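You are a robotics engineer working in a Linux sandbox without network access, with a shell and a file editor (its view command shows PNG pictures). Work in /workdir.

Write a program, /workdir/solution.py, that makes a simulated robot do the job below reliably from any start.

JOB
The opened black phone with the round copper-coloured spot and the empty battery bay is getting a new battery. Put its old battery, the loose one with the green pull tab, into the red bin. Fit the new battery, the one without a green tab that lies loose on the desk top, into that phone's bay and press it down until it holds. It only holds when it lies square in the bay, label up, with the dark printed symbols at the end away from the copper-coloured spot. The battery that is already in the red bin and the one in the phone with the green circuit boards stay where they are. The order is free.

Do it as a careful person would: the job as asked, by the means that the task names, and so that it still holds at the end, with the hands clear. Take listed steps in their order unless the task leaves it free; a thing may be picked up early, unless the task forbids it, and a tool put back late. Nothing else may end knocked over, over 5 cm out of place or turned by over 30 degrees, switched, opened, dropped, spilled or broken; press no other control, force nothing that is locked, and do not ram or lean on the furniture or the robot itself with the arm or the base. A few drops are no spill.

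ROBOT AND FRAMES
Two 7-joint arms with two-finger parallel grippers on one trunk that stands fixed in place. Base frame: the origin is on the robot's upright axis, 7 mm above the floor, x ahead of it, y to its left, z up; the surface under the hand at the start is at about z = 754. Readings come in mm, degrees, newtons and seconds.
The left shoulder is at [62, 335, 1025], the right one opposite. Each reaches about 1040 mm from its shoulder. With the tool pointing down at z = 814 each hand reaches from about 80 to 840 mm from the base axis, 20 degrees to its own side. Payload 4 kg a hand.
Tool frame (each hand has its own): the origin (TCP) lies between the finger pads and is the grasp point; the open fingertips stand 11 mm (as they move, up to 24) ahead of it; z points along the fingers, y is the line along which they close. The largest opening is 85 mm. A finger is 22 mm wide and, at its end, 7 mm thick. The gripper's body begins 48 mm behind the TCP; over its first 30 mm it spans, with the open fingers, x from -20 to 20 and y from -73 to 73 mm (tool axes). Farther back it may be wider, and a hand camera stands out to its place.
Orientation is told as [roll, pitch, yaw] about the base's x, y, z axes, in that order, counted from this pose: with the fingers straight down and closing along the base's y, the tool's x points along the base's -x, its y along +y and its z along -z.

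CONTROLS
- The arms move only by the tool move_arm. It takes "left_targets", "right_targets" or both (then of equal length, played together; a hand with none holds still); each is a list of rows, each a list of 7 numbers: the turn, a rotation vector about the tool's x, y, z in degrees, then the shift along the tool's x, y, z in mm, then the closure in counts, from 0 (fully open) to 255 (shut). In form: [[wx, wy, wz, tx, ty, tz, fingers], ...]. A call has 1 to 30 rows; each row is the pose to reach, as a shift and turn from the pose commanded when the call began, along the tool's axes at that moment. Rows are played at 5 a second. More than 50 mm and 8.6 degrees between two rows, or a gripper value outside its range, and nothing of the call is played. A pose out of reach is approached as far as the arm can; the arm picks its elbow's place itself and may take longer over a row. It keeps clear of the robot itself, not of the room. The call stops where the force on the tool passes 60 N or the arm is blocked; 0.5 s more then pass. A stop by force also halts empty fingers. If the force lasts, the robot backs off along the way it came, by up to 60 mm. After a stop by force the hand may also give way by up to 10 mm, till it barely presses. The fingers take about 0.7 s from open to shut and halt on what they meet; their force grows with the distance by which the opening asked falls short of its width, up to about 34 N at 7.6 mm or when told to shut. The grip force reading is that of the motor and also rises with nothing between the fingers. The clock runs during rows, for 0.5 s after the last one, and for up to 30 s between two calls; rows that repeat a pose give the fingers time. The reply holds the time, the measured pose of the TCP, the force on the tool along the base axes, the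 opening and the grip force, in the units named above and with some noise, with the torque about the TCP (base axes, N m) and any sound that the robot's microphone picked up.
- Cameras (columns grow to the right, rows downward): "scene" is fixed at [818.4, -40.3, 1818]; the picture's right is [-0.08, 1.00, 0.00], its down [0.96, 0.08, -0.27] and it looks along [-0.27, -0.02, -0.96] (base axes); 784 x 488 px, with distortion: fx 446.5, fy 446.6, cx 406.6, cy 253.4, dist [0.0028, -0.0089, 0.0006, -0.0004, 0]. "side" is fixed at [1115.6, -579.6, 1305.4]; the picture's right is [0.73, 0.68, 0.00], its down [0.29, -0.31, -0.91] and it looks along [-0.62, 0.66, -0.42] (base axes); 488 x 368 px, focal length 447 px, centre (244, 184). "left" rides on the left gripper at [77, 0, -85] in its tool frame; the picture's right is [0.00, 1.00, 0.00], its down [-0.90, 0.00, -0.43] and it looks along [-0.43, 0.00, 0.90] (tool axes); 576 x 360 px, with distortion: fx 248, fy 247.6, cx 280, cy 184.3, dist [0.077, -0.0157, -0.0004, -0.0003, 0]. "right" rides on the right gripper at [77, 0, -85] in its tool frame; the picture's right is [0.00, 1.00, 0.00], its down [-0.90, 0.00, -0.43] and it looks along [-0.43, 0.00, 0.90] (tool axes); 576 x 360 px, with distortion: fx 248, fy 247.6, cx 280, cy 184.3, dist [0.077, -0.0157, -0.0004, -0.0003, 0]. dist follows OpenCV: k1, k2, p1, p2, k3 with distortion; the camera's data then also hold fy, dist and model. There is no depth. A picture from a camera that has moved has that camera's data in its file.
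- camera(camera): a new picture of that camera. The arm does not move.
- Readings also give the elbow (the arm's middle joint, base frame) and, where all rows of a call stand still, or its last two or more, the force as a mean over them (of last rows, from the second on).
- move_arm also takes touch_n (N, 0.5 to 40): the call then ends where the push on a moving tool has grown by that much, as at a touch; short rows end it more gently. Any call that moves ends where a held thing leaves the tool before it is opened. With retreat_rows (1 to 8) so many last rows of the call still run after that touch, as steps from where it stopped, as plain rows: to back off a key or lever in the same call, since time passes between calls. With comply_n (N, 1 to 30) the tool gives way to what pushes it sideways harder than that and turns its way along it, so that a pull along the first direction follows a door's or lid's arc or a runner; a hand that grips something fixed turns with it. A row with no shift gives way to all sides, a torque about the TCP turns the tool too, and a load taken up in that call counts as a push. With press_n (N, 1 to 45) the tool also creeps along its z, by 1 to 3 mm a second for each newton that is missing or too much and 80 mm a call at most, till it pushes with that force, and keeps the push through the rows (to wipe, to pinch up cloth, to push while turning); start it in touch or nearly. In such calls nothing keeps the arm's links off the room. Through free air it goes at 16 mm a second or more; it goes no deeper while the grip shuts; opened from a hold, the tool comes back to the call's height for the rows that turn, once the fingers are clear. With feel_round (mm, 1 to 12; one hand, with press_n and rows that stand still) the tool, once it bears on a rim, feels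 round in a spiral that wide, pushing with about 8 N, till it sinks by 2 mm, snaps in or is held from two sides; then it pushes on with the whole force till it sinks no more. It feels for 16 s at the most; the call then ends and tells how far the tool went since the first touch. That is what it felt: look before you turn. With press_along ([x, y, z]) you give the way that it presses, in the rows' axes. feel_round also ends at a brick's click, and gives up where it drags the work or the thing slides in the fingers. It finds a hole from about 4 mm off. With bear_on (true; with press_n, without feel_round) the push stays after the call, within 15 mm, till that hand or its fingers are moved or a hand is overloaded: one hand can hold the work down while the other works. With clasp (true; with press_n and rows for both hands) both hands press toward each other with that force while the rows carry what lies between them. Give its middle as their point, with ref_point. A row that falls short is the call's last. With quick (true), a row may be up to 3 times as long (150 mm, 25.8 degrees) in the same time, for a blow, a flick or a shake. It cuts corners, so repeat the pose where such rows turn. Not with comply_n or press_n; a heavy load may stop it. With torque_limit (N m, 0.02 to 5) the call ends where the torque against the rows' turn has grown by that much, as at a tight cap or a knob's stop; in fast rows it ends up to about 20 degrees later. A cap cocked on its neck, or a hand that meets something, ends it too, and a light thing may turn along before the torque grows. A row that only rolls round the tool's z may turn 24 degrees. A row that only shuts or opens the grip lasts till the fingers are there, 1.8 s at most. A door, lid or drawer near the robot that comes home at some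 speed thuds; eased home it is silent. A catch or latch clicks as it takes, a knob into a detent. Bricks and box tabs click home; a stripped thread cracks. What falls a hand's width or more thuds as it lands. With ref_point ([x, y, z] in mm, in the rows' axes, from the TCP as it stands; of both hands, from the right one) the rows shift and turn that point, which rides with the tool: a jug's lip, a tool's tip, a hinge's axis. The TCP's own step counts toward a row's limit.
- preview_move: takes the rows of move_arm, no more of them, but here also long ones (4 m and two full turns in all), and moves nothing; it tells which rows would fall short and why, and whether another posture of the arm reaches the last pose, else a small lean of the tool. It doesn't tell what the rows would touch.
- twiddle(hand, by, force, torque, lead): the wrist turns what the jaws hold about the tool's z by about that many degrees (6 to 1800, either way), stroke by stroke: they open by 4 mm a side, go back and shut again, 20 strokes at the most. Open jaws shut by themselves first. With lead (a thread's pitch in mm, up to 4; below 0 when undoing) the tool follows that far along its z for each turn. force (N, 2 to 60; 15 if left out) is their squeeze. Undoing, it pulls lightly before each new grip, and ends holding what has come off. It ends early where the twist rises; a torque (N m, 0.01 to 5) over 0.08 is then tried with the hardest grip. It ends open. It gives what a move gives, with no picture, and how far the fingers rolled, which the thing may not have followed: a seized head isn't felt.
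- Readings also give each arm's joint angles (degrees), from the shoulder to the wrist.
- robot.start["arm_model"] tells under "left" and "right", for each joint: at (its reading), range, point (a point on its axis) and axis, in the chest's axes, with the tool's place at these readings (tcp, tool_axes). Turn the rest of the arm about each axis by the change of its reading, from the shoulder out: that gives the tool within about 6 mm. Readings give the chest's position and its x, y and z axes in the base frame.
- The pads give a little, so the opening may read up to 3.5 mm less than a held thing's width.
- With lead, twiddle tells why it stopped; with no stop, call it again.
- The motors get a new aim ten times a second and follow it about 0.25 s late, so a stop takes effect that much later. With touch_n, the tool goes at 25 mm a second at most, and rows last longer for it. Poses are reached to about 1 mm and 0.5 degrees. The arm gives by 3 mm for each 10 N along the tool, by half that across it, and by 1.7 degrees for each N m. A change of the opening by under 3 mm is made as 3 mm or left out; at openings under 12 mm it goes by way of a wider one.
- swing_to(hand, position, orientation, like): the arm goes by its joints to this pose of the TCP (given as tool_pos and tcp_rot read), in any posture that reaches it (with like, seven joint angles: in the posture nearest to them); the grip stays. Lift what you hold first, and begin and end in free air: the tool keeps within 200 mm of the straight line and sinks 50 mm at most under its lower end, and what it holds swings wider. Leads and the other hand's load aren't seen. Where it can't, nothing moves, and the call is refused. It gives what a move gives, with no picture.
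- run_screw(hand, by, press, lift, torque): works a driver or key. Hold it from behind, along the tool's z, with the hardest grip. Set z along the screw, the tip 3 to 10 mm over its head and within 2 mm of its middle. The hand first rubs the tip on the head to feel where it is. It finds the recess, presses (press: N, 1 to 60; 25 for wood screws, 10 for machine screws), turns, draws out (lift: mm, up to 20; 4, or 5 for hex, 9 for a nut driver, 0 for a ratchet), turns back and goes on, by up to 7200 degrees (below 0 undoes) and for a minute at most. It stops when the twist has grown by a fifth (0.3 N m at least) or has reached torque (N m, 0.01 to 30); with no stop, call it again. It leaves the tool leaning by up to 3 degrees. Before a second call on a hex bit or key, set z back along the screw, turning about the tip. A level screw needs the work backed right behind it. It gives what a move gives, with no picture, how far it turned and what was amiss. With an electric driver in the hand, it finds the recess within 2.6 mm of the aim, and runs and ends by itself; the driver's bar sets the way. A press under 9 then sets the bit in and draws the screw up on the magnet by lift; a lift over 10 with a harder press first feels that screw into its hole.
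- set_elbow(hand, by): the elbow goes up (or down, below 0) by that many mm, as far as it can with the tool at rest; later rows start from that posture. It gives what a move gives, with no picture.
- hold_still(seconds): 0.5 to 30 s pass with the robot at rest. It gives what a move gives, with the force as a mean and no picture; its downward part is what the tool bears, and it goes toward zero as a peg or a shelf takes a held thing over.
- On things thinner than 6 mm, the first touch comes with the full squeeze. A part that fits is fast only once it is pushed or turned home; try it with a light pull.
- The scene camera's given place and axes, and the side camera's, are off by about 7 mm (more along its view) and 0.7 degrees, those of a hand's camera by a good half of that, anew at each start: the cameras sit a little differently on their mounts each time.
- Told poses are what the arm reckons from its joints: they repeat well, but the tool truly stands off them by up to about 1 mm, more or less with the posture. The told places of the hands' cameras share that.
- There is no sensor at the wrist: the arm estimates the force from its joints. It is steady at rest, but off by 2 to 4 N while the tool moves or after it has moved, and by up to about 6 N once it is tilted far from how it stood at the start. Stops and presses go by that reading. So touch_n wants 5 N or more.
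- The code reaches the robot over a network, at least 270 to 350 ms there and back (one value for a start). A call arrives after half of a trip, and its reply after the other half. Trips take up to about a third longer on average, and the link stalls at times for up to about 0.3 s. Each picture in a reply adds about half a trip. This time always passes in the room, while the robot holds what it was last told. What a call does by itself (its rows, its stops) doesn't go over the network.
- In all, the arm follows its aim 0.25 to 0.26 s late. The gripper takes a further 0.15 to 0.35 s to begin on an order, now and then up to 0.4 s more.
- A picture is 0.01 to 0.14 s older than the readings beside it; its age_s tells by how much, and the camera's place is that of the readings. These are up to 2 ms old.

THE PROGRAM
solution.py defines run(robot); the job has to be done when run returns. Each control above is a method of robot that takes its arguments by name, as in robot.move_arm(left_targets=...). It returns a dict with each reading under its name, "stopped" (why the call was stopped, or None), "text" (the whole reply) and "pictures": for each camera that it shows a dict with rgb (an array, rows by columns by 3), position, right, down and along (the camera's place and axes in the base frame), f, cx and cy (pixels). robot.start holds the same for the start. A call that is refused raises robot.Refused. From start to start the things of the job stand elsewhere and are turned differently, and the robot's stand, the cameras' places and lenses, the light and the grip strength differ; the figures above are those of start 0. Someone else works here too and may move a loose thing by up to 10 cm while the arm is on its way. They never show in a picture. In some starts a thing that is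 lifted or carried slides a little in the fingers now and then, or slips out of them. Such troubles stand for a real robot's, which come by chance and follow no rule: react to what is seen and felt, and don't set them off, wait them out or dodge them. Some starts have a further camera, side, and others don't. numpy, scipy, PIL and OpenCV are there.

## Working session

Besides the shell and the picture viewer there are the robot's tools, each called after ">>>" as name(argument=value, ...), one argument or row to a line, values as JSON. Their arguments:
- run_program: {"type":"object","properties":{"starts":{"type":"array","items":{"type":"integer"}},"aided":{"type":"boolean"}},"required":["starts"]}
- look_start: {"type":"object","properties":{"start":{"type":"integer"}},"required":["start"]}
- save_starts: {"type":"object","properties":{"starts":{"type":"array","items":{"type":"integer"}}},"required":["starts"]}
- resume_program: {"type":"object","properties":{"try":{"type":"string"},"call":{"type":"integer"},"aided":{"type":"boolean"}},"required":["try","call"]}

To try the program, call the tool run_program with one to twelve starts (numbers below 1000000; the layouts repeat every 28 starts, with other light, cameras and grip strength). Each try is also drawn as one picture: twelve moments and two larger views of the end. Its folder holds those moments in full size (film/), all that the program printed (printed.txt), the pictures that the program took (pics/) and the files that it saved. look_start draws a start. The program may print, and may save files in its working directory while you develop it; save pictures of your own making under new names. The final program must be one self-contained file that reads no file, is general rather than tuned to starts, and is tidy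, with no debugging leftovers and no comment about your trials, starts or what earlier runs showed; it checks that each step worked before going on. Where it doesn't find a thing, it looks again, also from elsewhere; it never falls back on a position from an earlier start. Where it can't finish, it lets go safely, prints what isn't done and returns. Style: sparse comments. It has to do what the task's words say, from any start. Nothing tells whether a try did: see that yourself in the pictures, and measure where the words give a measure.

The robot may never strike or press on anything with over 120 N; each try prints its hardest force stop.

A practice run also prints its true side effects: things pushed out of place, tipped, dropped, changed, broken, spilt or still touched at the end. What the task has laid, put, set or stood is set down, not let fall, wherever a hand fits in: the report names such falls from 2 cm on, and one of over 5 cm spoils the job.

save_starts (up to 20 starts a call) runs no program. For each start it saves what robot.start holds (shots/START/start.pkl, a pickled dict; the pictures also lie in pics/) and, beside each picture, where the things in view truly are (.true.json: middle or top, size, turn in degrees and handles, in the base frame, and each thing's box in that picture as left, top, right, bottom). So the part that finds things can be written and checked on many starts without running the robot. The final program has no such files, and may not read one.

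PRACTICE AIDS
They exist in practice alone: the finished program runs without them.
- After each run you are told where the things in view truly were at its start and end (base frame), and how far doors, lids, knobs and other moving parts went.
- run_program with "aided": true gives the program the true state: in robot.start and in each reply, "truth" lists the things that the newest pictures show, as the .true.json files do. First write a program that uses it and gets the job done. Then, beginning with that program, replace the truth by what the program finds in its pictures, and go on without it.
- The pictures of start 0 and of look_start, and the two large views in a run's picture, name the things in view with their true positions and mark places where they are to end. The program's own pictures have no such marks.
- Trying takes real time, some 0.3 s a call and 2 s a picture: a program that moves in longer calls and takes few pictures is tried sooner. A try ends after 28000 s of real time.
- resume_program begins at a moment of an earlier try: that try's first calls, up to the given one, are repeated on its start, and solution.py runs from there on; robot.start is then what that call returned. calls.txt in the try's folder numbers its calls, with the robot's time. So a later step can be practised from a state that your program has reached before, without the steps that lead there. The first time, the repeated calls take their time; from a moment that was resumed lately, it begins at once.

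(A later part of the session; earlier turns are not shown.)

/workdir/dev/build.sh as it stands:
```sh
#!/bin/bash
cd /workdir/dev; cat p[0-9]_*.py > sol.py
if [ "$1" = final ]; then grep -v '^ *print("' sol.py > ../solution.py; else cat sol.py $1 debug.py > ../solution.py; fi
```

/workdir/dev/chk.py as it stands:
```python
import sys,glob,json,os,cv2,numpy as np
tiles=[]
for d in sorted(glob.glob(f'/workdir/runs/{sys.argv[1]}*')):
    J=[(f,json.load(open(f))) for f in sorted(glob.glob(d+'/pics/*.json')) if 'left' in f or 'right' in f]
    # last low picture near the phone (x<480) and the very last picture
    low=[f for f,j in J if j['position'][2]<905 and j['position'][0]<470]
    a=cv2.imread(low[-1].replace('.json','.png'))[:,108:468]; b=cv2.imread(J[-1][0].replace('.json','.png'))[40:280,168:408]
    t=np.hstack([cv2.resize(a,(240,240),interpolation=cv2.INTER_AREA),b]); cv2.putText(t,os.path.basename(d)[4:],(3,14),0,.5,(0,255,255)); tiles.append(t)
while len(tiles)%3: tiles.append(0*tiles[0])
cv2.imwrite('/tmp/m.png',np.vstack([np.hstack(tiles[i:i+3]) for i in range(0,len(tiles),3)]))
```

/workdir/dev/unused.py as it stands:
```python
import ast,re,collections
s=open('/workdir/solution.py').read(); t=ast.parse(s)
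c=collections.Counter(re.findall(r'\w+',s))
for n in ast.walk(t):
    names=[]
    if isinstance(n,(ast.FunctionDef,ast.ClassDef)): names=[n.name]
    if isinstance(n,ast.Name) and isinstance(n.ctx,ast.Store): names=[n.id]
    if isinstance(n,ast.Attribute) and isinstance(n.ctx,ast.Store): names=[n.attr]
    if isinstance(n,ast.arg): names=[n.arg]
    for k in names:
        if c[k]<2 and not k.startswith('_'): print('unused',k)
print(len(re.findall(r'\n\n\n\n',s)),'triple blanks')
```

>>> resume_program(
  try="040_start1008",
  call=147,
  aided=true,
)

```text
start 1008: the program ran to its end; ended at 507 s after 114 calls; force stops 0; side effects: none; picture: runs/047_start1008/film.png
truly, at the start (base frame, mm): green-tab battery middle [509.0, 153.0, 763.0], turned -87.0 degrees; red battery bin middle [834.0, -42.0, 825.0], turned -88.0 degrees; opened black phone middle [397.0, 15.0, 766.0], turned -27.0 degrees; needle cap middle [525.0, -264.0, 878.0], turned -87.0 degrees; spirit bottle cap middle [584.0, 244.0, 866.0], turned -87.0 degrees; needle bottle middle [525.0, -264.0, 814.0], turned -87.0 degrees; grey back shell middle [434.0, -103.0, 767.0], turned -75.0 degrees; steel tweezers middle [420.0, -201.0, 767.0], turned -65.0 degrees; tweezer leg middle [415.0, -209.0, 767.0], turned to -0.0 degrees (shut 0.0, open 4.0); silicone repair mat middle [491.0, -116.0, 763.0], turned -87.0 degrees; flat pry tool middle [407.0, -250.0, 764.0], turned -61.0 degrees; speaker cover middle [366.0, -46.0, 769.0], turned -27.0 degrees; SIM card middle [444.0, -35.0, 764.0], turned -32.0 degrees; precision screwdriver swivel cap middle [527.0, -51.0, 770.0], turned to -0.0 degrees (shut 0.0, open 360.0); SIM tray middle [449.0, -27.0, 764.0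], turned -32.0 degrees; earpiece speaker middle [569.0, -142.0, 764.0], turned -94.0 degrees
truly, at the end (base frame, mm): green-tab battery middle [805.0, -28.0, 771.0], turned 131.0 degrees; red battery bin middle [843.0, -46.0, 825.0], turned -87.0 degrees; opened black phone middle [397.0, 15.0, 766.0], turned -27.0 degrees; green battery pull tab middle [784.0, -15.0, 772.0], turned to 4.8 degrees (shut 0.0, open 150.0); white charging lead middle [780.0, -23.0, 767.0]; dead battery middle [897.0, -40.0, 770.0], turned 91.0 degrees; vibration motor middle [648.0, -75.0, 762.0], turned -87.0 degrees; shield can middle [629.0, -91.0, 764.0], turned -79.0 degrees; pad Enter key middle [750.0, 114.0, 783.0], slid to -0.0 (shut 0.0, open 2.0); pad plus key middle [788.0, 117.0, 783.0], slid to -0.0 (shut 0.0, open 2.0); pink pull tab middle [624.0, -110.0, 763.0], turned -62.0 degrees; pad minus key middle [817.0, 119.0, 783.0], slid to -0.0 (shut 0.0, open 2.0); shield can middle [632.0, -134.0, 764.0], turned -92.0 degrees; pad 3 key middle [758.0, 134.0, 783.0], slid to -0.0 (shut 0.0, open 2.0); pad 6 key middle [777.0, 135.0, 783.0], slid to -0.0 (shut 0.0, open 2.0); pad dot key middle [739.0, 132.0, 783.0], slid to -0.0 (shut 0.0, open 2.0)
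truly, parts that move: tweezer leg turns from 0 (shut) to 4 (open) degrees: -0 at the start, -0 to -0 on the way, -0 at the end; precision screwdriver swivel cap turns from 0 (shut) to 360 (open) degrees: -0 at the start, -0 to -0 on the way, -0 at the end; green battery pull tab turns from 0 (shut) to 150 (open) degrees: 1.6 at the start, 1.6 to 4.9 on the way, 4.8 at the end; left mouse button slides from 0 (shut) to 1 (open) mm: -0 at the start, -0 to -0 on the way, -0 at the end; right mouse button slides from 0 (shut) to 1 (open) mm: -0 at the start, -0 to -0 on the way, -0 at the end; pad Enter key slides from 0 (shut) to 2 (open) mm: -0 at the start, -0 to -0 on the way, -0 at the end; pad plus key slides from 0 (shut) to 2 (open) mm: -0 at the start, -0 to -0 on the way, -0 at the end; pad minus key slides from 0 (shut) to 2 (open) mm: -0 at the start, -0 to -0 on the way, -0 at the end
Done placed ([688.0, -32.0, 791.0], 140.0, 101) 40
Done: the old battery lies in the bin
Done None
```

```bash
cd /workdir/dev; ./build.sh final; python3 unused.py; python3 -m pyflakes ../solution.py 2>/dev/null; awk 'length>120' ../solution.py | wc -l; wc -l ../solution.py; grep -n "print(\|open(" ../solution.py; cp ../solution.py old/solution_048.py
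```

```text
0 triple blanks
0
1350 ../solution.py
1236:        print(f"Done: {TITLES['old']} lies in the bin")
1319:        print(f"Done: {TITLES['new']} lies square in the bay and {'has snapped in' if snapped else 'is flush'}")
1332:                print(f"Retry: {trouble}")
1347:            print(f"Not done: {lack}: {reason}")
```

>>> run_program(
  starts=[56,57,58,59,60,61,62,63,64,65,66,67],
)

```text
start 56: the program ran to its end; ended at 350 s after 190 calls; force stops 0; side effects: none; picture: runs/048_start56/film.png
truly, at the start (base frame, mm): green-tab battery middle [509.0, 153.0, 770.0], turned -87.0 degrees; red battery bin middle [834.0, -42.0, 833.0], turned -88.0 degrees; opened black phone middle [397.0, 15.0, 774.0], turned -27.0 degrees; needle cap middle [525.0, -264.0, 885.0], turned -87.0 degrees; needle bottle middle [525.0, -264.0, 822.0], turned -87.0 degrees; spirit bottle cap middle [584.0, 244.0, 873.0], turned -87.0 degrees; tweezer leg middle [415.0, -209.0, 775.0], turned to -0.0 degrees (shut 0.0, open 4.0); steel tweezers middle [420.0, -201.0, 775.0], turned -65.0 degrees; flat pry tool middle [407.0, -250.0, 772.0], turned -61.0 degrees; orange toothbrush middle [481.0, -296.0, 780.0], turned 91.0 degrees; wipe sachet middle [412.0, -321.0, 771.0], turned -86.0 degrees; grey back shell middle [434.0, -103.0, 774.0], turned -75.0 degrees; blue opening pick middle [486.0, -319.0, 771.0], turned 113.0 degrees; silicone repair mat middle [491.0, -116.0, 771.0], turned -87.0 degrees; glue tube middle [410.0, -373.0, 775.0], turned -90.0 degrees; speaker cover middle [366.0, -46.0, 777.0], turned -27.0 degrees
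truly, at the end (base frame, mm): green-tab battery middle [810.0, -62.0, 778.0], turned -127.0 degrees; red battery bin middle [834.0, -42.0, 833.0], turned -88.0 degrees; opened black phone middle [398.0, 15.0, 774.0], turned -27.0 degrees; needle cap middle [525.0, -264.0, 885.0], turned -87.0 degrees; spirit bottle cap middle [584.0, 244.0, 873.0], turned -87.0 degrees; needle bottle middle [525.0, -264.0, 822.0], turned -87.0 degrees; grey phone case middle [422.0, 361.0, 773.0], turned -82.0 degrees; glue tube middle [410.0, -373.0, 775.0], turned -90.0 degrees; orange toothbrush middle [481.0, -296.0, 780.0], turned 91.0 degrees; wipe sachet middle [412.0, -321.0, 771.0], turned -86.0 degrees; blue opening pick middle [486.0, -319.0, 771.0], turned 113.0 degrees; glass spirit bottle middle [584.0, 244.0, 822.0], turned -87.0 degrees; heat plate middle [512.0, -522.0, 809.0], turned -87.0 degrees; computer mouse middle [562.0, 343.0, 783.0], turned -59.0 degrees; left mouse button middle [582.0, 369.0, 787.0], slid to -0.0 (shut 0.0, open 1.0); mouse wheel middle [588.0, 359.0, 787.0], turned to -0.0 degrees (shut 0.0, open 360.0)
truly, parts that move: tweezer leg turns from 0 (shut) to 4 (open) degrees: -0 at the start, -0 to -0 on the way, -0 at the end; left mouse button slides from 0 (shut) to 1 (open) mm: -0 at the start, -0 to -0 on the way, -0 at the end; mouse wheel turns from 0 (shut) to 360 (open) degrees: -0 at the start, -0 to -0 on the way, -0 at the end; right mouse button slides from 0 (shut) to 1 (open) mm: -0 at the start, -0 to -0 on the way, -0 at the end; precision screwdriver swivel cap turns from 0 (shut) to 360 (open) degrees: -0 at the start, -0 to 0.2 on the way, 0 at the end; pad Enter key slides from 0 (shut) to 2 (open) mm: -0 at the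 start, -0 to -0 on the way, -0 at the end; pad plus key slides from 0 (shut) to 2 (open) mm: -0 at the start, -0 to -0 on the way, -0 at the end; pad minus key slides from 0 (shut) to 2 (open) mm: -0 at the start, -0 to -0 on the way, -0 at the end
Retry: the new battery slipped out of the fingers
Done: the new battery lies square in the bay and has snapped in
Retry: the old battery slipped out of the fingers
Done: the old battery lies in the bin

start 57: the program ran to its end; ended at 259 s after 133 calls; force stops 0; side effects: none; picture: runs/048_start57/film.png
truly, at the start (base frame, mm): green-tab battery middle [513.0, 133.0, 760.0], turned -93.0 degrees; red battery bin middle [819.0, -92.0, 822.0], turned -94.0 degrees; opened black phone middle [389.0, 6.0, 764.0], turned -33.0 degrees; needle cap middle [491.0, -284.0, 875.0], turned -93.0 degrees; spirit bottle cap middle [597.0, 216.0, 863.0], turned -93.0 degrees; board cover middle [419.0, 52.0, 766.0], turned -33.0 degrees; steel tweezers middle [392.0, -211.0, 765.0], turned -71.0 degrees; tweezer leg middle [386.0, -218.0, 765.0], turned to -0.0 degrees (shut 0.0, open 4.0); needle bottle middle [491.0, -284.0, 812.0], turned -93.0 degrees; speaker cover middle [353.0, -52.0, 766.0], turned -33.0 degrees; grey back shell middle [416.0, -115.0, 764.0], turned -81.0 degrees; flat pry tool middle [374.0, -258.0, 762.0], turned -67.0 degrees; green battery pull tab middle [519.0, 109.0, 763.0], turned to 7.9 degrees (shut 0.0, open 150.0); SIM tray middle [437.0, -41.0, 761.0], turned -38.0 degrees; SIM card middle [432.0, -48.0, 761.0], turned -38.0 degrees; cased phone middle [434.0, 240.0, 762.0], turned -105.0 degrees
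truly, at the end (base frame, mm): green-tab battery middle [791.0, -110.0, 768.0], turned -128.0 degrees; red battery bin middle [819.0, -92.0, 822.0], turned -94.0 degrees; opened black phone middle [390.0, 6.0, 764.0], turned -33.0 degrees; needle cap middle [491.0, -284.0, 875.0], turned -93.0 degrees; needle bottle middle [491.0, -284.0, 812.0], turned -93.0 degrees; spirit bottle cap middle [597.0, 216.0, 863.0], turned -93.0 degrees; grey phone case middle [447.0, 348.0, 762.0], turned -88.0 degrees; orange toothbrush middle [444.0, -311.0, 770.0], turned 85.0 degrees; blue opening pick middle [447.0, -335.0, 761.0], turned 107.0 degrees; glue tube middle [366.0, -381.0, 765.0], turned -96.0 degrees; blue opening pick middle [508.0, -389.0, 758.0], turned -53.0 degrees; wipe sachet middle [372.0, -330.0, 761.0], turned -92.0 degrees; heat plate middle [453.0, -540.0, 799.0], turned -93.0 degrees; white phone plug middle [362.0, 302.0, 760.0], turned 90.0 degrees; board holder jaw middle [603.0, -297.0, 786.0], slid to -0.0 (shut 0.0, open 26.0); cased phone middle [434.0, 240.0, 762.0], turned -105.0 degrees
truly, parts that move: tweezer leg turns from 0 (shut) to 4 (open) degrees: -0 at the start, -0 to -0 on the way, -0 at the end; green battery pull tab turns from 0 (shut) to 150 (open) degrees: 7.9 at the start, 7.3 to 7.9 on the way, 7.3 at the end; left mouse button slides from 0 (shut) to 1 (open) mm: -0 at the start, -0 to -0 on the way, -0 at the end; mouse wheel turns from 0 (shut) to 360 (open) degrees: -0 at the start, -0 to -0 on the way, -0 at the end; right mouse button slides from 0 (shut) to 1 (open) mm: -0 at the start, -0 to -0 on the way, -0 at the end; record book cover turns from 0 (shut) to 185 (open) degrees: -0 at the start, -0 to -0 on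 the way, -0 at the end; board holder jaw slides from 0 (shut) to 26 (open) mm: -0 at the start, -0 to -0 on the way, -0 at the end; precision screwdriver swivel cap turns from 0 (shut) to 360 (open) degrees: -0 at the start, -0 to -0 on the way, -0 at the end
Done: the new battery lies square in the bay and has snapped in
Done: the old battery lies in the bin

start 58: the program ran to its end; ended at 255 s after 132 calls; force stops 0; side effects: none; picture: runs/048_start58/film.png
truly, at the start (base frame, mm): green-tab battery middle [535.0, 158.0, 754.0], turned -87.0 degrees; red battery bin middle [860.0, -38.0, 816.0], turned -88.0 degrees; opened black phone middle [423.0, 19.0, 757.0], turned -27.0 degrees; needle cap middle [551.0, -260.0, 869.0], turned -87.0 degrees; speaker cover middle [392.0, -41.0, 760.0], turned -27.0 degrees; grey back shell middle [461.0, -98.0, 758.0], turned -75.0 degrees; steel tweezers middle [446.0, -196.0, 758.0], turned -65.0 degrees; tweezer leg middle [441.0, -204.0, 758.0], turned to -0.0 degrees (shut 0.0, open 4.0); flat pry tool middle [433.0, -245.0, 755.0], turned -61.0 degrees; SIM card middle [471.0, -30.0, 755.0], turned -32.0 degrees; board cover middle [448.0, 68.0, 760.0], turned -27.0 degrees; spirit bottle cap middle [610.0, 248.0, 857.0], turned -87.0 degrees; needle bottle middle [551.0, -260.0, 805.0], turned -87.0 degrees; SIM tray middle [475.0, -22.0, 755.0], turned -32.0 degrees; silicone repair mat middle [517.0, -111.0, 754.0], turned -87.0 degrees; precision screwdriver middle [523.0, 5.0, 760.0], turned -59.0 degrees
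truly, at the end (base frame, mm): green-tab battery middle [846.0, -62.0, 762.0], turned -103.0 degrees; red battery bin middle [860.0, -38.0, 816.0], turned -88.0 degrees; opened black phone middle [424.0, 20.0, 757.0], turned -27.0 degrees; needle cap middle [551.0, -260.0, 869.0], turned -87.0 degrees; spirit bottle cap middle [610.0, 248.0, 857.0], turned -87.0 degrees; needle bottle middle [551.0, -260.0, 805.0], turned -87.0 degrees; grey phone case middle [449.0, 366.0, 756.0], turned -82.0 degrees; glue tube middle [436.0, -368.0, 759.0], turned -90.0 degrees; wipe sachet middle [438.0, -317.0, 755.0], turned -86.0 degrees; orange toothbrush middle [507.0, -291.0, 764.0], turned 91.0 degrees; blue opening pick middle [512.0, -314.0, 754.0], turned 113.0 degrees; heat plate middle [537.0, -518.0, 793.0], turned -87.0 degrees; heat plate dial middle [422.0, -535.0, 789.0], turned to 0.0 degrees (shut 0.0, open 240.0); white phone plug middle [369.0, 312.0, 754.0], turned 96.0 degrees; cased phone middle [446.0, 257.0, 756.0], turned -100.0 degrees; glass spirit bottle middle [610.0, 248.0, 805.0], turned -87.0 degrees
truly, parts that move: tweezer leg turns from 0 (shut) to 4 (open) degrees: -0 at the start, -0 to -0 on the way, -0 at the end; left mouse button slides from 0 (shut) to 1 (open) mm: -0 at the start, -0 to -0 on the way, -0 at the end; mouse wheel turns from 0 (shut) to 360 (open) degrees: -0 at the start, -0 to -0 on the way, -0 at the end; right mouse button slides from 0 (shut) to 1 (open) mm: -0 at the start, -0 to -0 on the way, -0 at the end; heat plate dial turns from 0 (shut) to 240 (open) degrees: 0 at the start, 0 to 0 on the way, 0 at the end; precision screwdriver swivel cap turns from 0 (shut) to 360 (open) degrees: -0 at the start, -0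 to -0 on the way, -0 at the end; pad plus key slides from 0 (shut) to 2 (open) mm: -0 at the start, -0 to -0 on the way, -0 at the end; pad Enter key slides from 0 (shut) to 2 (open) mm: -0 at the start, -0 to -0 on the way, -0 at the end
Done: the new battery lies square in the bay and has snapped in
Retry: the old battery slipped out of the fingers
Done: the old battery lies in the bin

start 59: the program ran to its end; ended at 263 s after 142 calls; force stops 0; side effects: none; picture: runs/048_start59/film.png
truly, at the start (base frame, mm): green-tab battery middle [497.0, 156.0, 760.0], turned -92.0 degrees; red battery bin middle [805.0, -66.0, 823.0], turned -93.0 degrees; opened black phone middle [374.0, 27.0, 764.0], turned -32.0 degrees; needle cap middle [478.0, -261.0, 876.0], turned -92.0 degrees; spirit bottle cap middle [580.0, 240.0, 863.0], turned -92.0 degrees; grey back shell middle [402.0, -93.0, 764.0], turned -80.0 degrees; board cover middle [404.0, 73.0, 767.0], turned -32.0 degrees; steel tweezers middle [378.0, -189.0, 765.0], turned -70.0 degrees; needle bottle middle [478.0, -261.0, 812.0], turned -92.0 degrees; tweezer leg middle [373.0, -197.0, 765.0], turned to -0.0 degrees (shut 0.0, open 4.0); speaker cover middle [338.0, -30.0, 767.0], turned -32.0 degrees; flat pry tool middle [361.0, -237.0, 762.0], turned -66.0 degrees; silicone repair mat middle [456.0, -111.0, 761.0], turned -92.0 degrees; SIM card middle [417.0, -26.0, 761.0], turned -37.0 degrees; SIM tray middle [423.0, -19.0, 762.0], turned -37.0 degrees; green battery pull tab middle [504.0, 132.0, 763.0], turned to 7.9 degrees (shut 0.0, open 150.0)
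truly, at the end (base frame, mm): green-tab battery middle [775.0, -84.0, 768.0], turned -133.0 degrees; red battery bin middle [805.0, -66.0, 823.0], turned -93.0 degrees; opened black phone middle [375.0, 28.0, 764.0], turned -32.0 degrees; needle cap middle [478.0, -261.0, 876.0], turned -92.0 degrees; spirit bottle cap middle [580.0, 240.0, 863.0], turned -92.0 degrees; needle bottle middle [478.0, -261.0, 812.0], turned -92.0 degrees; grey phone case middle [429.0, 370.0, 763.0], turned -87.0 degrees; heat plate middle [442.0, -517.0, 799.0], turned -92.0 degrees; orange toothbrush middle [432.0, -289.0, 771.0], turned 86.0 degrees; blue opening pick middle [435.0, -313.0, 761.0], turned 108.0 degrees; blue opening pick middle [496.0, -366.0, 758.0], turned -52.0 degrees; glass spirit bottle middle [580.0, 240.0, 812.0], turned -92.0 degrees; boom lamp switch middle [657.0, -435.0, 832.0], turned to -12.0 degrees (shut -12.0, open 12.0); glue tube middle [354.0, -360.0, 765.0], turned -95.0 degrees; computer mouse middle [567.0, 341.0, 773.0], turned -64.0 degrees; left mouse button middle [589.0, 365.0, 777.0], slid to -0.0 (shut 0.0, open 1.0)
truly, parts that move: tweezer leg turns from 0 (shut) to 4 (open) degrees: -0 at the start, -0 to -0 on the way, -0 at the end; green battery pull tab turns from 0 (shut) to 150 (open) degrees: 7.9 at the start, 7.3 to 7.9 on the way, 7.3 at the end; left mouse button slides from 0 (shut) to 1 (open) mm: -0 at the start, -0 to -0 on the way, -0 at the end; mouse wheel turns from 0 (shut) to 360 (open) degrees: -0 at the start, -0 to -0 on the way, -0 at the end; right mouse button slides from 0 (shut) to 1 (open) mm: -0 at the start, -0 to -0 on the way, -0 at the end; boom lamp switch turns from -12 (shut) to 12 (open)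 degrees: -12 at the start, -12 to -12 on the way, -12 at the end; precision screwdriver swivel cap turns from 0 (shut) to 360 (open) degrees: -0 at the start, -0 to -0 on the way, -0 at the end; pad plus key slides from 0 (shut) to 2 (open) mm: -0 at the start, -0 to -0 on the way, -0 at the end
Done: the new battery lies square in the bay and has snapped in
Done: the old battery lies in the bin

start 60: the program ran to its end; ended at 431 s after 231 calls; force stops 0; side effects: none; picture: runs/048_start60/film.png
truly, at the start (base frame, mm): green-tab battery middle [514.0, 200.0, 766.0], turned -87.0 degrees; red battery bin middle [839.0, 3.0, 829.0], turned -88.0 degrees; opened black phone middle [402.0, 62.0, 770.0], turned -28.0 degrees; spirit bottle cap middle [590.0, 290.0, 869.0], turned -87.0 degrees; board cover middle [427.0, 110.0, 773.0], turned -28.0 degrees; cased phone middle [425.0, 299.0, 769.0], turned -100.0 degrees; green battery pull tab middle [522.0, 177.0, 770.0], turned to 7.9 degrees (shut 0.0, open 150.0); glass spirit bottle middle [590.0, 290.0, 818.0], turned -87.0 degrees; needle cap middle [529.0, -218.0, 882.0], turned -87.0 degrees; white phone plug middle [349.0, 355.0, 767.0], turned 95.0 degrees; charging port middle [563.0, 118.0, 768.0], turned -70.0 degrees; precision screwdriver middle [501.0, 48.0, 773.0], turned -60.0 degrees; charging port middle [564.0, 97.0, 768.0], turned -87.0 degrees; SIM tray middle [454.0, 20.0, 768.0], turned -32.0 degrees; grey phone case middle [429.0, 408.0, 769.0], turned -83.0 degrees; SIM card middle [449.0, 12.0, 767.0], turned -32.0 degrees
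truly, at the end (base frame, mm): green-tab battery middle [813.0, -16.0, 775.0], turned -128.0 degrees; red battery bin middle [839.0, 3.0, 829.0], turned -88.0 degrees; opened black phone middle [402.0, 62.0, 770.0], turned -28.0 degrees; spirit bottle cap middle [590.0, 290.0, 869.0], turned -87.0 degrees; needle cap middle [529.0, -218.0, 882.0], turned -87.0 degrees; heat plate middle [514.0, -475.0, 806.0], turned -87.0 degrees; glass spirit bottle middle [590.0, 290.0, 818.0], turned -87.0 degrees; heat plate dial middle [399.0, -493.0, 802.0], turned to 0.0 degrees (shut 0.0, open 240.0); needle bottle middle [529.0, -218.0, 818.0], turned -87.0 degrees; glue tube middle [414.0, -325.0, 771.0], turned -90.0 degrees; grey phone case middle [429.0, 408.0, 769.0], turned -83.0 degrees; cased phone middle [425.0, 299.0, 769.0], turned -100.0 degrees; wipe sachet middle [415.0, -274.0, 768.0], turned -86.0 degrees; computer mouse middle [569.0, 390.0, 779.0], turned -60.0 degrees; blue opening pick middle [490.0, -272.0, 767.0], turned 113.0 degrees; orange toothbrush middle [485.0, -249.0, 777.0], turned 91.0 degrees
truly, parts that move: green battery pull tab turns from 0 (shut) to 150 (open) degrees: 7.9 at the start, 1.8 to 7.9 on the way, 2.7 at the end; left mouse button slides from 0 (shut) to 1 (open) mm: -0 at the start, -0 to -0 on the way, -0 at the end; mouse wheel turns from 0 (shut) to 360 (open) degrees: -0 at the start, -0 to -0 on the way, -0 at the end; right mouse button slides from 0 (shut) to 1 (open) mm: -0 at the start, -0 to -0 on the way, -0 at the end; heat plate dial turns from 0 (shut) to 240 (open) degrees: 0 at the start, 0 to 0 on the way, 0 at the end; precision screwdriver swivel cap turns from 0 (shut) to 360 (open) degrees: -0 at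 the start, -0 to -0 on the way, -0 at the end; pad Enter key slides from 0 (shut) to 2 (open) mm: -0 at the start, -0 to -0 on the way, -0 at the end; pad plus key slides from 0 (shut) to 2 (open) mm: -0 at the start, -0 to -0 on the way, -0 at the end
Retry: the new battery slipped out of the fingers
Retry: the new battery slipped out of the fingers
Done: the new battery lies square in the bay and has snapped in
Retry: the old battery slipped out of the fingers
Retry: the old battery slipped out of the fingers
Done: the old battery lies in the bin

start 61: the program ran to its end; ended at 434 s after 242 calls; force stops 0; side effects: none; picture: runs/048_start61/film.png
truly, at the start (base frame, mm): green-tab battery middle [487.0, 116.0, 760.0], turned -94.0 degrees; red battery bin middle [788.0, -115.0, 823.0], turned -95.0 degrees; opened black phone middle [361.0, -9.0, 764.0], turned -34.0 degrees; needle cap middle [456.0, -301.0, 876.0], turned -94.0 degrees; spirit bottle cap middle [572.0, 197.0, 863.0], turned -94.0 degrees; needle bottle middle [456.0, -301.0, 812.0], turned -94.0 degrees; board cover middle [391.0, 36.0, 767.0], turned -34.0 degrees; cased phone middle [410.0, 224.0, 763.0], turned -106.0 degrees; green battery pull tab middle [493.0, 92.0, 763.0], turned to 7.9 degrees (shut 0.0, open 150.0); steel tweezers middle [358.0, -226.0, 765.0], turned -72.0 degrees; tweezer leg middle [352.0, -233.0, 765.0], turned to -0.0 degrees (shut 0.0, open 4.0); grey back shell middle [384.0, -130.0, 764.0], turned -82.0 degrees; glass spirit bottle middle [572.0, 197.0, 812.0], turned -94.0 degrees; silicone repair mat middle [438.0, -149.0, 761.0], turned -94.0 degrees; flat pry tool middle [340.0, -273.0, 762.0], turned -68.0 degrees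; speaker cover middle [322.0, -66.0, 767.0], turned -34.0 degrees
truly, at the end (base frame, mm): green-tab battery middle [747.0, -107.0, 766.0], turned 121.0 degrees; red battery bin middle [788.0, -115.0, 823.0], turned -95.0 degrees; opened black phone middle [361.0, -9.0, 764.0], turned -34.0 degrees; needle cap middle [456.0, -301.0, 876.0], turned -94.0 degrees; needle bottle middle [456.0, -301.0, 812.0], turned -94.0 degrees; spirit bottle cap middle [572.0, 197.0, 863.0], turned -94.0 degrees; grey phone case middle [425.0, 332.0, 763.0], turned -89.0 degrees; orange toothbrush middle [409.0, -327.0, 771.0], turned 84.0 degrees; board holder jaw middle [567.0, -316.0, 787.0], slid to -0.0 (shut 0.0, open 26.0); blue opening pick middle [411.0, -351.0, 761.0], turned 106.0 degrees; boom lamp switch middle [629.0, -480.0, 832.0], turned to -12.0 degrees (shut -12.0, open 12.0); blue opening pick middle [471.0, -406.0, 758.0], turned -54.0 degrees; round board holder middle [562.0, -316.0, 777.0], turned -94.0 degrees; left mouse button middle [584.0, 322.0, 777.0], slid to -0.0 (shut 0.0, open 1.0); computer mouse middle [562.0, 299.0, 773.0], turned -66.0 degrees; mouse wheel middle [589.0, 311.0, 777.0], turned to -0.0 degrees (shut 0.0, open 360.0)
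truly, parts that move: green battery pull tab turns from 0 (shut) to 150 (open) degrees: 7.9 at the start, 3.9 to 7.9 on the way, 4.4 at the end; tweezer leg turns from 0 (shut) to 4 (open) degrees: -0 at the start, -0 to -0 on the way, -0 at the end; left mouse button slides from 0 (shut) to 1 (open) mm: -0 at the start, -0 to -0 on the way, -0 at the end; mouse wheel turns from 0 (shut) to 360 (open) degrees: -0 at the start, -0 to -0 on the way, -0 at the end; right mouse button slides from 0 (shut) to 1 (open) mm: -0 at the start, -0 to -0 on the way, -0 at the end; record book cover turns from 0 (shut) to 185 (open) degrees: -0 at the start, -0 to -0 on the way, -0 at the end; board holder jaw slides from 0 (shut) to 26 (open) mm: -0 at the start, -0 to -0 on the way, -0 at the end; boom lamp switch turns from -12 (shut) to 12 (open) degrees: -12 at the start, -12 to -12 on the way, -12 at the end
Retry: the new battery slipped out of the fingers
Done: the new battery lies square in the bay and has snapped in
Retry: the left hand was stopped (stopped in row 2 (left hand): the held thing left the tool; the commanded pose is now the measured one)
Retry: the old battery slipped out of the fingers
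Retry: the old battery slipped out of the fingers
Done: the old battery lies in the bin

start 62: the program ran to its end; ended at 528 s after 287 calls; force stops 0; side effects: none; picture: runs/048_start62/film.png
truly, at the start (base frame, mm): green-tab battery middle [502.0, 183.0, 757.0], turned -90.0 degrees; red battery bin middle [820.0, -26.0, 820.0], turned -91.0 degrees; opened black phone middle [385.0, 49.0, 761.0], turned -30.0 degrees; needle cap middle [501.0, -235.0, 873.0], turned -90.0 degrees; needle bottle middle [501.0, -235.0, 809.0], turned -90.0 degrees; steel tweezers middle [399.0, -167.0, 762.0], turned -68.0 degrees; tweezer leg middle [393.0, -175.0, 762.0], turned to -0.0 degrees (shut 0.0, open 4.0); grey back shell middle [418.0, -70.0, 761.0], turned -78.0 degrees; speaker cover middle [351.0, -10.0, 764.0], turned -30.0 degrees; flat pry tool middle [384.0, -215.0, 759.0], turned -64.0 degrees; spirit bottle cap middle [581.0, 270.0, 860.0], turned -90.0 degrees; silicone repair mat middle [473.0, -85.0, 758.0], turned -90.0 degrees; SIM card middle [430.0, -2.0, 758.0], turned -35.0 degrees; board cover middle [412.0, 97.0, 764.0], turned -30.0 degrees; SIM tray middle [435.0, 5.0, 759.0], turned -35.0 degrees; orange toothbrush middle [456.0, -264.0, 768.0], turned 88.0 degrees
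truly, at the end (base frame, mm): green-tab battery middle [790.0, -41.0, 765.0], turned -130.0 degrees; red battery bin middle [819.0, -26.0, 820.0], turned -91.0 degrees; opened black phone middle [386.0, 50.0, 761.0], turned -30.0 degrees; needle cap middle [501.0, -235.0, 873.0], turned -90.0 degrees; spirit bottle cap middle [581.0, 270.0, 860.0], turned -90.0 degrees; needle bottle middle [501.0, -235.0, 809.0], turned -90.0 degrees; heat plate middle [477.0, -492.0, 796.0], turned -90.0 degrees; glass spirit bottle middle [581.0, 270.0, 809.0], turned -90.0 degrees; grey phone case middle [425.0, 394.0, 760.0], turned -85.0 degrees; glue tube middle [382.0, -338.0, 762.0], turned -93.0 degrees; orange toothbrush middle [456.0, -264.0, 768.0], turned 88.0 degrees; blue opening pick middle [460.0, -288.0, 758.0], turned 110.0 degrees; cased phone middle [417.0, 286.0, 760.0], turned -102.0 degrees; computer mouse middle [564.0, 371.0, 770.0], turned -62.0 degrees; heat plate dial middle [361.0, -505.0, 792.0], turned to 0.0 degrees (shut 0.0, open 240.0); left mouse button middle [584.0, 395.0, 774.0], slid to -0.0 (shut 0.0, open 1.0)
truly, parts that move: tweezer leg turns from 0 (shut) to 4 (open) degrees: -0 at the start, -0 to -0 on the way, -0 at the end; left mouse button slides from 0 (shut) to 1 (open) mm: -0 at the start, -0 to -0 on the way, -0 at the end; mouse wheel turns from 0 (shut) to 360 (open) degrees: -0 at the start, -0 to -0 on the way, -0 at the end; right mouse button slides from 0 (shut) to 1 (open) mm: -0 at the start, -0 to -0 on the way, -0 at the end; green battery pull tab turns from 0 (shut) to 150 (open) degrees: 7.9 at the start, 2.4 to 7.9 on the way, 3.1 at the end; heat plate dial turns from 0 (shut) to 240 (open) degrees: 0 at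 the start, 0 to 0 on the way, 0 at the end; precision screwdriver swivel cap turns from 0 (shut) to 360 (open) degrees: -0 at the start, -0.8 to -0 on the way, -0.8 at the end; pad plus key slides from 0 (shut) to 2 (open) mm: -0 at the start, -0 to -0 on the way, -0 at the end
Retry: the new battery slipped out of the fingers
Retry: the new battery slipped out of the fingers
Done: the new battery lies square in the bay and has snapped in
Retry: the old battery slipped out of the fingers
Retry: the old battery slipped out of the fingers
Retry: the old battery slipped out of the fingers
Retry: the old battery slipped out of the fingers
Done: the old battery lies in the bin

start 63: the program ran to its end; ended at 253 s after 134 calls; force stops 0; side effects: none; picture: runs/048_start63/film.png
truly, at the start (base frame, mm): green-tab battery middle [525.0, 154.0, 769.0], turned -89.0 degrees; red battery bin middle [844.0, -52.0, 831.0], turned -90.0 degrees; opened black phone middle [409.0, 19.0, 772.0], turned -29.0 degrees; spirit bottle cap middle [603.0, 241.0, 872.0], turned -89.0 degrees; needle cap middle [527.0, -264.0, 884.0], turned -89.0 degrees; board cover middle [435.0, 66.0, 775.0], turned -29.0 degrees; green battery pull tab middle [532.0, 130.0, 772.0], turned to 7.9 degrees (shut 0.0, open 150.0); glass spirit bottle middle [603.0, 241.0, 821.0], turned -89.0 degrees; cased phone middle [439.0, 255.0, 771.0], turned -101.0 degrees; precision screwdriver middle [508.0, 2.0, 775.0], turned -61.0 degrees; charging port middle [571.0, 70.0, 771.0], turned -71.0 degrees; SIM tray middle [459.0, -24.0, 770.0], turned -34.0 degrees; SIM card middle [454.0, -32.0, 770.0], turned -34.0 degrees; speaker cover middle [375.0, -41.0, 775.0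], turned -29.0 degrees; needle bottle middle [527.0, -264.0, 821.0], turned -89.0 degrees; charging port middle [572.0, -8.0, 771.0], turned -85.0 degrees
truly, at the end (base frame, mm): green-tab battery middle [816.0, -73.0, 777.0], turned -124.0 degrees; red battery bin middle [844.0, -53.0, 832.0], turned -90.0 degrees; opened black phone middle [409.0, 20.0, 772.0], turned -29.0 degrees; needle cap middle [527.0, -264.0, 884.0], turned -89.0 degrees; spirit bottle cap middle [603.0, 241.0, 872.0], turned -89.0 degrees; needle bottle middle [527.0, -264.0, 821.0], turned -89.0 degrees; grey phone case middle [446.0, 364.0, 771.0], turned -84.0 degrees; glue tube middle [409.0, -368.0, 774.0], turned -92.0 degrees; orange toothbrush middle [483.0, -294.0, 779.0], turned 89.0 degrees; blue opening pick middle [487.0, -318.0, 770.0], turned 111.0 degrees; wipe sachet middle [412.0, -317.0, 770.0], turned -88.0 degrees; heat plate middle [505.0, -522.0, 808.0], turned -89.0 degrees; white phone plug middle [364.0, 314.0, 769.0], turned 94.0 degrees; cased phone middle [439.0, 255.0, 771.0], turned -101.0 degrees; glass spirit bottle middle [603.0, 241.0, 821.0], turned -89.0 degrees; computer mouse middle [585.0, 342.0, 782.0], turned -61.0 degrees
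truly, parts that move: green battery pull tab turns from 0 (shut) to 150 (open) degrees: 7.9 at the start, 7.1 to 7.9 on the way, 7.1 at the end; left mouse button slides from 0 (shut) to 1 (open) mm: -0 at the start, -0 to -0 on the way, -0 at the end; mouse wheel turns from 0 (shut) to 360 (open) degrees: -0 at the start, -0 to -0 on the way, -0 at the end; right mouse button slides from 0 (shut) to 1 (open) mm: -0 at the start, -0 to -0 on the way, -0 at the end; tweezer leg turns from 0 (shut) to 4 (open) degrees: -0 at the start, -0 to -0 on the way, -0 at the end; precision screwdriver swivel cap turns from 0 (shut) to 360 (open) degrees: -0 at the start, -0 to -0 on the way, -0 at the end; pad plus key slides from 0 (shut) to 2 (open) mm: -0 at the start, -0 to -0 on the way, -0 at the end; pad minus key slides from 0 (shut) to 2 (open) mm: -0 at the start, -0 to -0 on the way, -0 at the end
Done: the new battery lies square in the bay and has snapped in
Done: the old battery lies in the bin

start 64: the program ran to its end; ended at 242 s after 130 calls; force stops 0; side effects: none; picture: runs/048_start64/film.png
truly, at the start (base frame, mm): green-tab battery middle [502.0, 182.0, 754.0], turned -90.0 degrees; red battery bin middle [817.0, -29.0, 817.0], turned -91.0 degrees; opened black phone middle [383.0, 50.0, 758.0], turned -30.0 degrees; needle cap middle [496.0, -236.0, 870.0], turned -90.0 degrees; needle bottle middle [496.0, -236.0, 806.0], turned -90.0 degrees; steel tweezers middle [395.0, -167.0, 759.0], turned -68.0 degrees; tweezer leg middle [389.0, -174.0, 759.0], turned to -0.0 degrees (shut 0.0, open 4.0); spirit bottle cap middle [581.0, 269.0, 857.0], turned -90.0 degrees; grey back shell middle [414.0, -70.0, 759.0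], turned -78.0 degrees; flat pry tool middle [379.0, -215.0, 756.0], turned -64.0 degrees; board cover middle [411.0, 97.0, 761.0], turned -30.0 degrees; speaker cover middle [349.0, -9.0, 761.0], turned -30.0 degrees; silicone repair mat middle [470.0, -85.0, 755.0], turned -90.0 degrees; orange toothbrush middle [451.0, -265.0, 765.0], turned 88.0 degrees; SIM card middle [428.0, -2.0, 756.0], turned -35.0 degrees; wipe sachet middle [380.0, -287.0, 756.0], turned -89.0 degrees
truly, at the end (base frame, mm): green-tab battery middle [787.0, -48.0, 763.0], turned -122.0 degrees; red battery bin middle [817.0, -30.0, 817.0], turned -91.0 degrees; opened black phone middle [383.0, 50.0, 758.0], turned -30.0 degrees; needle cap middle [496.0, -236.0, 870.0], turned -90.0 degrees; spirit bottle cap middle [581.0, 269.0, 857.0], turned -90.0 degrees; needle bottle middle [496.0, -236.0, 806.0], turned -90.0 degrees; heat plate middle [470.0, -492.0, 794.0], turned -90.0 degrees; glass spirit bottle middle [581.0, 269.0, 806.0], turned -90.0 degrees; grey phone case middle [426.0, 394.0, 757.0], turned -85.0 degrees; glue tube middle [376.0, -338.0, 759.0], turned -93.0 degrees; cased phone middle [418.0, 286.0, 757.0], turned -102.0 degrees; orange toothbrush middle [451.0, -265.0, 765.0], turned 88.0 degrees; blue opening pick middle [455.0, -288.0, 755.0], turned 110.0 degrees; computer mouse middle [565.0, 369.0, 768.0], turned -62.0 degrees; left mouse button middle [586.0, 394.0, 772.0], slid to -0.0 (shut 0.0, open 1.0); blue opening pick middle [518.0, -339.0, 753.0], turned -50.0 degrees
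truly, parts that move: tweezer leg turns from 0 (shut) to 4 (open) degrees: -0 at the start, -0 to -0 on the way, -0 at the end; left mouse button slides from 0 (shut) to 1 (open) mm: -0 at the start, -0 to -0 on the way, -0 at the end; mouse wheel turns from 0 (shut) to 360 (open) degrees: -0 at the start, -0 to -0 on the way, -0 at the end; right mouse button slides from 0 (shut) to 1 (open) mm: -0 at the start, -0 to -0 on the way, -0 at the end; green battery pull tab turns from 0 (shut) to 150 (open) degrees: 7.9 at the start, 4.9 to 7.9 on the way, 4.9 at the end; heat plate dial turns from 0 (shut) to 240 (open) degrees: 0 at the start, 0 to 0 on the way, 0 at the end; precision screwdriver swivel cap turns from 0 (shut) to 360 (open) degrees: -0 at the start, -0 to -0 on the way, -0 at the end; pad Enter key slides from 0 (shut) to 2 (open) mm: -0 at the start, -0 to -0 on the way, -0 at the end
Done: the new battery lies square in the bay and has snapped in
Retry: the old battery slipped out of the fingers
Done: the old battery lies in the bin

start 65: the program ran to its end; ended at 265 s after 135 calls; force stops 0; side effects: none; picture: runs/048_start65/film.png
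truly, at the start (base frame, mm): green-tab battery middle [486.0, 171.0, 757.0], turned -85.0 degrees; red battery bin middle [819.0, -13.0, 820.0], turned -86.0 degrees; opened black phone middle [380.0, 29.0, 761.0], turned -25.0 degrees; needle cap middle [517.0, -246.0, 873.0], turned -85.0 degrees; needle bottle middle [517.0, -246.0, 809.0], turned -85.0 degrees; steel tweezers middle [410.0, -186.0, 762.0], turned -63.0 degrees; tweezer leg middle [405.0, -194.0, 762.0], turned to -0.0 degrees (shut 0.0, open 4.0); grey back shell middle [421.0, -88.0, 762.0], turned -73.0 degrees; flat pry tool middle [399.0, -235.0, 759.0], turned -59.0 degrees; orange toothbrush middle [475.0, -279.0, 768.0], turned 93.0 degrees; silicone repair mat middle [478.0, -98.0, 758.0], turned -85.0 degrees; spirit bottle cap middle [558.0, 264.0, 860.0], turned -85.0 degrees; earpiece speaker middle [561.0, -174.0, 759.0], turned -86.0 degrees; earpiece speaker middle [557.0, -122.0, 759.0], turned -91.0 degrees; wipe sachet middle [406.0, -307.0, 759.0], turned -84.0 degrees; speaker cover middle [351.0, -33.0, 764.0], turned -25.0 degrees
truly, at the end (base frame, mm): green-tab battery middle [790.0, -31.0, 766.0], turned -125.0 degrees; red battery bin middle [819.0, -13.0, 820.0], turned -86.0 degrees; opened black phone middle [380.0, 29.0, 761.0], turned -25.0 degrees; needle cap middle [517.0, -246.0, 873.0], turned -85.0 degrees; spirit bottle cap middle [558.0, 264.0, 860.0], turned -85.0 degrees; needle bottle middle [517.0, -246.0, 809.0], turned -85.0 degrees; glass spirit bottle middle [558.0, 264.0, 809.0], turned -85.0 degrees; heat plate middle [513.0, -504.0, 797.0], turned -85.0 degrees; glue tube middle [407.0, -358.0, 762.0], turned -88.0 degrees; left mouse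 button middle [552.0, 389.0, 775.0], slid to -0.0 (shut 0.0, open 1.0); grey phone case middle [393.0, 375.0, 760.0], turned -80.0 degrees; computer mouse middle [533.0, 363.0, 771.0], turned -57.0 degrees; mouse wheel middle [558.0, 379.0, 774.0], turned to -0.0 degrees (shut 0.0, open 360.0); right mouse button middle [565.0, 369.0, 775.0], slid to -0.0 (shut 0.0, open 1.0); orange toothbrush middle [475.0, -279.0, 768.0], turned 93.0 degrees; blue opening pick middle [481.0, -302.0, 758.0], turned 115.0 degrees
truly, parts that move: tweezer leg turns from 0 (shut) to 4 (open) degrees: -0 at the start, -0 to -0 on the way, -0 at the end; left mouse button slides from 0 (shut) to 1 (open) mm: -0 at the start, -0 to -0 on the way, -0 at the end; mouse wheel turns from 0 (shut) to 360 (open) degrees: -0 at the start, -0 to -0 on the way, -0 at the end; right mouse button slides from 0 (shut) to 1 (open) mm: -0 at the start, -0 to -0 on the way, -0 at the end; precision screwdriver swivel cap turns from 0 (shut) to 360 (open) degrees: -0 at the start, -0 to -0 on the way, -0 at the end; pad plus key slides from 0 (shut) to 2 (open) mm: -0 at the start, -0 to -0 on the way, -0 at the end; pad Enter key slides from 0 (shut) to 2 (open) mm: -0 at the start, -0 to -0 on the way, -0 at the end; pad minus key slides from 0 (shut) to 2 (open) mm: -0 at the start, -0 to -0 on the way, -0 at the end
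Done: the new battery lies square in the bay and has snapped in
Done: the old battery lies in the bin

start 66: the program ran to its end; ended at 319 s after 168 calls; force stops 0; side effects: none; picture: runs/048_start66/film.png
truly, at the start (base frame, mm): green-tab battery middle [512.0, 173.0, 757.0], turned -86.0 degrees; red battery bin middle [841.0, -16.0, 820.0], turned -87.0 degrees; opened black phone middle [403.0, 32.0, 761.0], turned -26.0 degrees; needle cap middle [536.0, -245.0, 872.0], turned -86.0 degrees; spirit bottle cap middle [585.0, 265.0, 860.0], turned -86.0 degrees; needle bottle middle [536.0, -245.0, 809.0], turned -86.0 degrees; steel tweezers middle [430.0, -183.0, 762.0], turned -64.0 degrees; tweezer leg middle [425.0, -191.0, 762.0], turned to -0.0 degrees (shut 0.0, open 4.0); flat pry tool middle [418.0, -232.0, 759.0], turned -60.0 degrees; grey back shell middle [443.0, -85.0, 761.0], turned -74.0 degrees; orange toothbrush middle [493.0, -277.0, 767.0], turned 92.0 degrees; wipe sachet middle [424.0, -304.0, 758.0], turned -85.0 degrees; silicone repair mat middle [499.0, -97.0, 758.0], turned -86.0 degrees; glass spirit bottle middle [585.0, 265.0, 809.0], turned -86.0 degrees; cased phone middle [420.0, 270.0, 759.0], turned -98.0 degrees; blue opening pick middle [499.0, -300.0, 758.0], turned 114.0 degrees
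truly, at the end (base frame, mm): green-tab battery middle [814.0, -35.0, 765.0], turned -127.0 degrees; red battery bin middle [841.0, -16.0, 820.0], turned -87.0 degrees; opened black phone middle [403.0, 33.0, 761.0], turned -26.0 degrees; needle cap middle [536.0, -245.0, 872.0], turned -86.0 degrees; spirit bottle cap middle [585.0, 265.0, 860.0], turned -86.0 degrees; needle bottle middle [536.0, -245.0, 809.0], turned -86.0 degrees; glue tube middle [424.0, -355.0, 762.0], turned -89.0 degrees; grey phone case middle [421.0, 378.0, 760.0], turned -81.0 degrees; glass spirit bottle middle [585.0, 265.0, 809.0], turned -86.0 degrees; heat plate middle [528.0, -503.0, 796.0], turned -86.0 degrees; wipe sachet middle [424.0, -304.0, 758.0], turned -85.0 degrees; orange toothbrush middle [493.0, -277.0, 767.0], turned 92.0 degrees; heat plate dial middle [413.0, -523.0, 792.0], turned to 0.0 degrees (shut 0.0, open 240.0); blue opening pick middle [499.0, -300.0, 758.0], turned 114.0 degrees; computer mouse middle [561.0, 364.0, 770.0], turned -58.0 degrees; left mouse button middle [580.0, 390.0, 774.0], slid to -0.0 (shut 0.0, open 1.0)
truly, parts that move: tweezer leg turns from 0 (shut) to 4 (open) degrees: -0 at the start, -0 to -0 on the way, -0 at the end; left mouse button slides from 0 (shut) to 1 (open) mm: -0 at the start, -0 to -0 on the way, -0 at the end; mouse wheel turns from 0 (shut) to 360 (open) degrees: -0 at the start, -0 to -0 on the way, -0 at the end; right mouse button slides from 0 (shut) to 1 (open) mm: -0 at the start, -0 to -0 on the way, -0 at the end; heat plate dial turns from 0 (shut) to 240 (open) degrees: 0 at the start, 0 to 0 on the way, 0 at the end; precision screwdriver swivel cap turns from 0 (shut) to 360 (open) degrees: -0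 at the start, -0 to -0 on the way, -0 at the end; pad Enter key slides from 0 (shut) to 2 (open) mm: -0 at the start, -0 to -0 on the way, -0 at the end; pad plus key slides from 0 (shut) to 2 (open) mm: -0 at the start, -0 to -0 on the way, -0 at the end
Retry: the new battery slipped out of the fingers
Done: the new battery lies square in the bay and has snapped in
Done: the old battery lies in the bin

start 67: the program ran to its end; ended at 250 s after 133 calls; force stops 0; side effects: none; picture: runs/048_start67/film.png
truly, at the start (base frame, mm): green-tab battery middle [494.0, 152.0, 768.0], turned -90.0 degrees; red battery bin middle [811.0, -56.0, 831.0], turned -90.0 degrees; opened black phone middle [377.0, 18.0, 772.0], turned -30.0 degrees; needle cap middle [493.0, -266.0, 883.0], turned -90.0 degrees; spirit bottle cap middle [573.0, 239.0, 871.0], turned -90.0 degrees; needle bottle middle [493.0, -266.0, 820.0], turned -90.0 degrees; steel tweezers middle [391.0, -198.0, 773.0], turned -68.0 degrees; tweezer leg middle [385.0, -206.0, 773.0], turned to -0.0 degrees (shut 0.0, open 4.0); grey back shell middle [409.0, -101.0, 772.0], turned -78.0 degrees; board cover middle [404.0, 66.0, 775.0], turned -30.0 degrees; green battery pull tab middle [501.0, 128.0, 771.0], turned to 7.9 degrees (shut 0.0, open 150.0); glass spirit bottle middle [573.0, 239.0, 820.0], turned -90.0 degrees; flat pry tool middle [376.0, -246.0, 770.0], turned -64.0 degrees; silicone repair mat middle [465.0, -116.0, 769.0], turned -90.0 degrees; orange toothbrush middle [448.0, -295.0, 779.0], turned 88.0 degrees; earpiece speaker middle [542.0, -145.0, 769.0], turned -96.0 degrees
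truly, at the end (base frame, mm): green-tab battery middle [783.0, -75.0, 776.0], turned -130.0 degrees; red battery bin middle [811.0, -56.0, 831.0], turned -91.0 degrees; opened black phone middle [377.0, 18.0, 772.0], turned -30.0 degrees; needle cap middle [493.0, -266.0, 883.0], turned -90.0 degrees; spirit bottle cap middle [573.0, 239.0, 871.0], turned -90.0 degrees; needle bottle middle [493.0, -266.0, 820.0], turned -90.0 degrees; grey phone case middle [416.0, 363.0, 771.0], turned -85.0 degrees; orange toothbrush middle [448.0, -295.0, 779.0], turned 88.0 degrees; heat plate middle [469.0, -523.0, 807.0], turned -90.0 degrees; blue opening pick middle [452.0, -319.0, 769.0], turned 110.0 degrees; glue tube middle [374.0, -369.0, 773.0], turned -93.0 degrees; glass spirit bottle middle [573.0, 239.0, 820.0], turned -90.0 degrees; left mouse button middle [576.0, 365.0, 785.0], slid to -0.0 (shut 0.0, open 1.0); computer mouse middle [555.0, 340.0, 781.0], turned -62.0 degrees; blue opening pick middle [516.0, -369.0, 766.0], turned -50.0 degrees; wipe sachet middle [378.0, -318.0, 769.0], turned -89.0 degrees
truly, parts that move: tweezer leg turns from 0 (shut) to 4 (open) degrees: -0 at the start, -0 to -0 on the way, -0 at the end; green battery pull tab turns from 0 (shut) to 150 (open) degrees: 7.9 at the start, 7.3 to 7.9 on the way, 7.3 at the end; left mouse button slides from 0 (shut) to 1 (open) mm: -0 at the start, -0 to -0 on the way, -0 at the end; mouse wheel turns from 0 (shut) to 360 (open) degrees: -0 at the start, -0 to -0 on the way, -0 at the end; right mouse button slides from 0 (shut) to 1 (open) mm: -0 at the start, -0 to -0 on the way, -0 at the end; precision screwdriver swivel cap turns from 0 (shut) to 360 (open) degrees: -0 at the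 start, -0 to -0 on the way, -0 at the end; pad plus key slides from 0 (shut) to 2 (open) mm: -0 at the start, -0 to -0 on the way, -0 at the end; pad Enter key slides from 0 (shut) to 2 (open) mm: -0 at the start, -0 to -0 on the way, -0 at the end
Done: the new battery lies square in the bay and has snapped in
Done: the old battery lies in the bin
```

```bash
cd /workdir/dev; python3 chk.py 048; cmp ../solution.py ../runs/048_start67/solution.py && echo same; grep -c Retry ../runs/048_*/printed.txt | tr '\n' ' '; grep -n "#" ../solution.py | grep -v -- "------" | cut -c1-140
```

```text
same
../runs/048_start56/printed.txt:2 ../runs/048_start57/printed.txt:0 ../runs/048_start58/printed.txt:1 ../runs/048_start59/printed.txt:0 ../runs/048_start60/printed.txt:4 ../runs/048_start61/printed.txt:4 ../runs/048_start62/printed.txt:6 ../runs/048_start63/printed.txt:0 ../runs/048_start64/printed.txt:1 ../runs/048_start65/printed.txt:0 ../runs/048_start66/printed.txt:1 ../runs/048_start67/printed.txt:0 290:# A battery's frame lies in the middle of its label, with x pointing away from the printed symbols.
310:# The phone's frame lies in the middle of its top, with x pointing toward the copper spot.
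326:# The bin's frame lies in the middle of its rim, with x pointing away from its low front wall.
450:    # The tab's glossy flap can glare white, so its root counts too.
787:# flip turns the hand's camera to either end of the battery; places lie along the battery.
870:            # It may have come to lie on the green boards, so the other phone's battery is told by its place.
```

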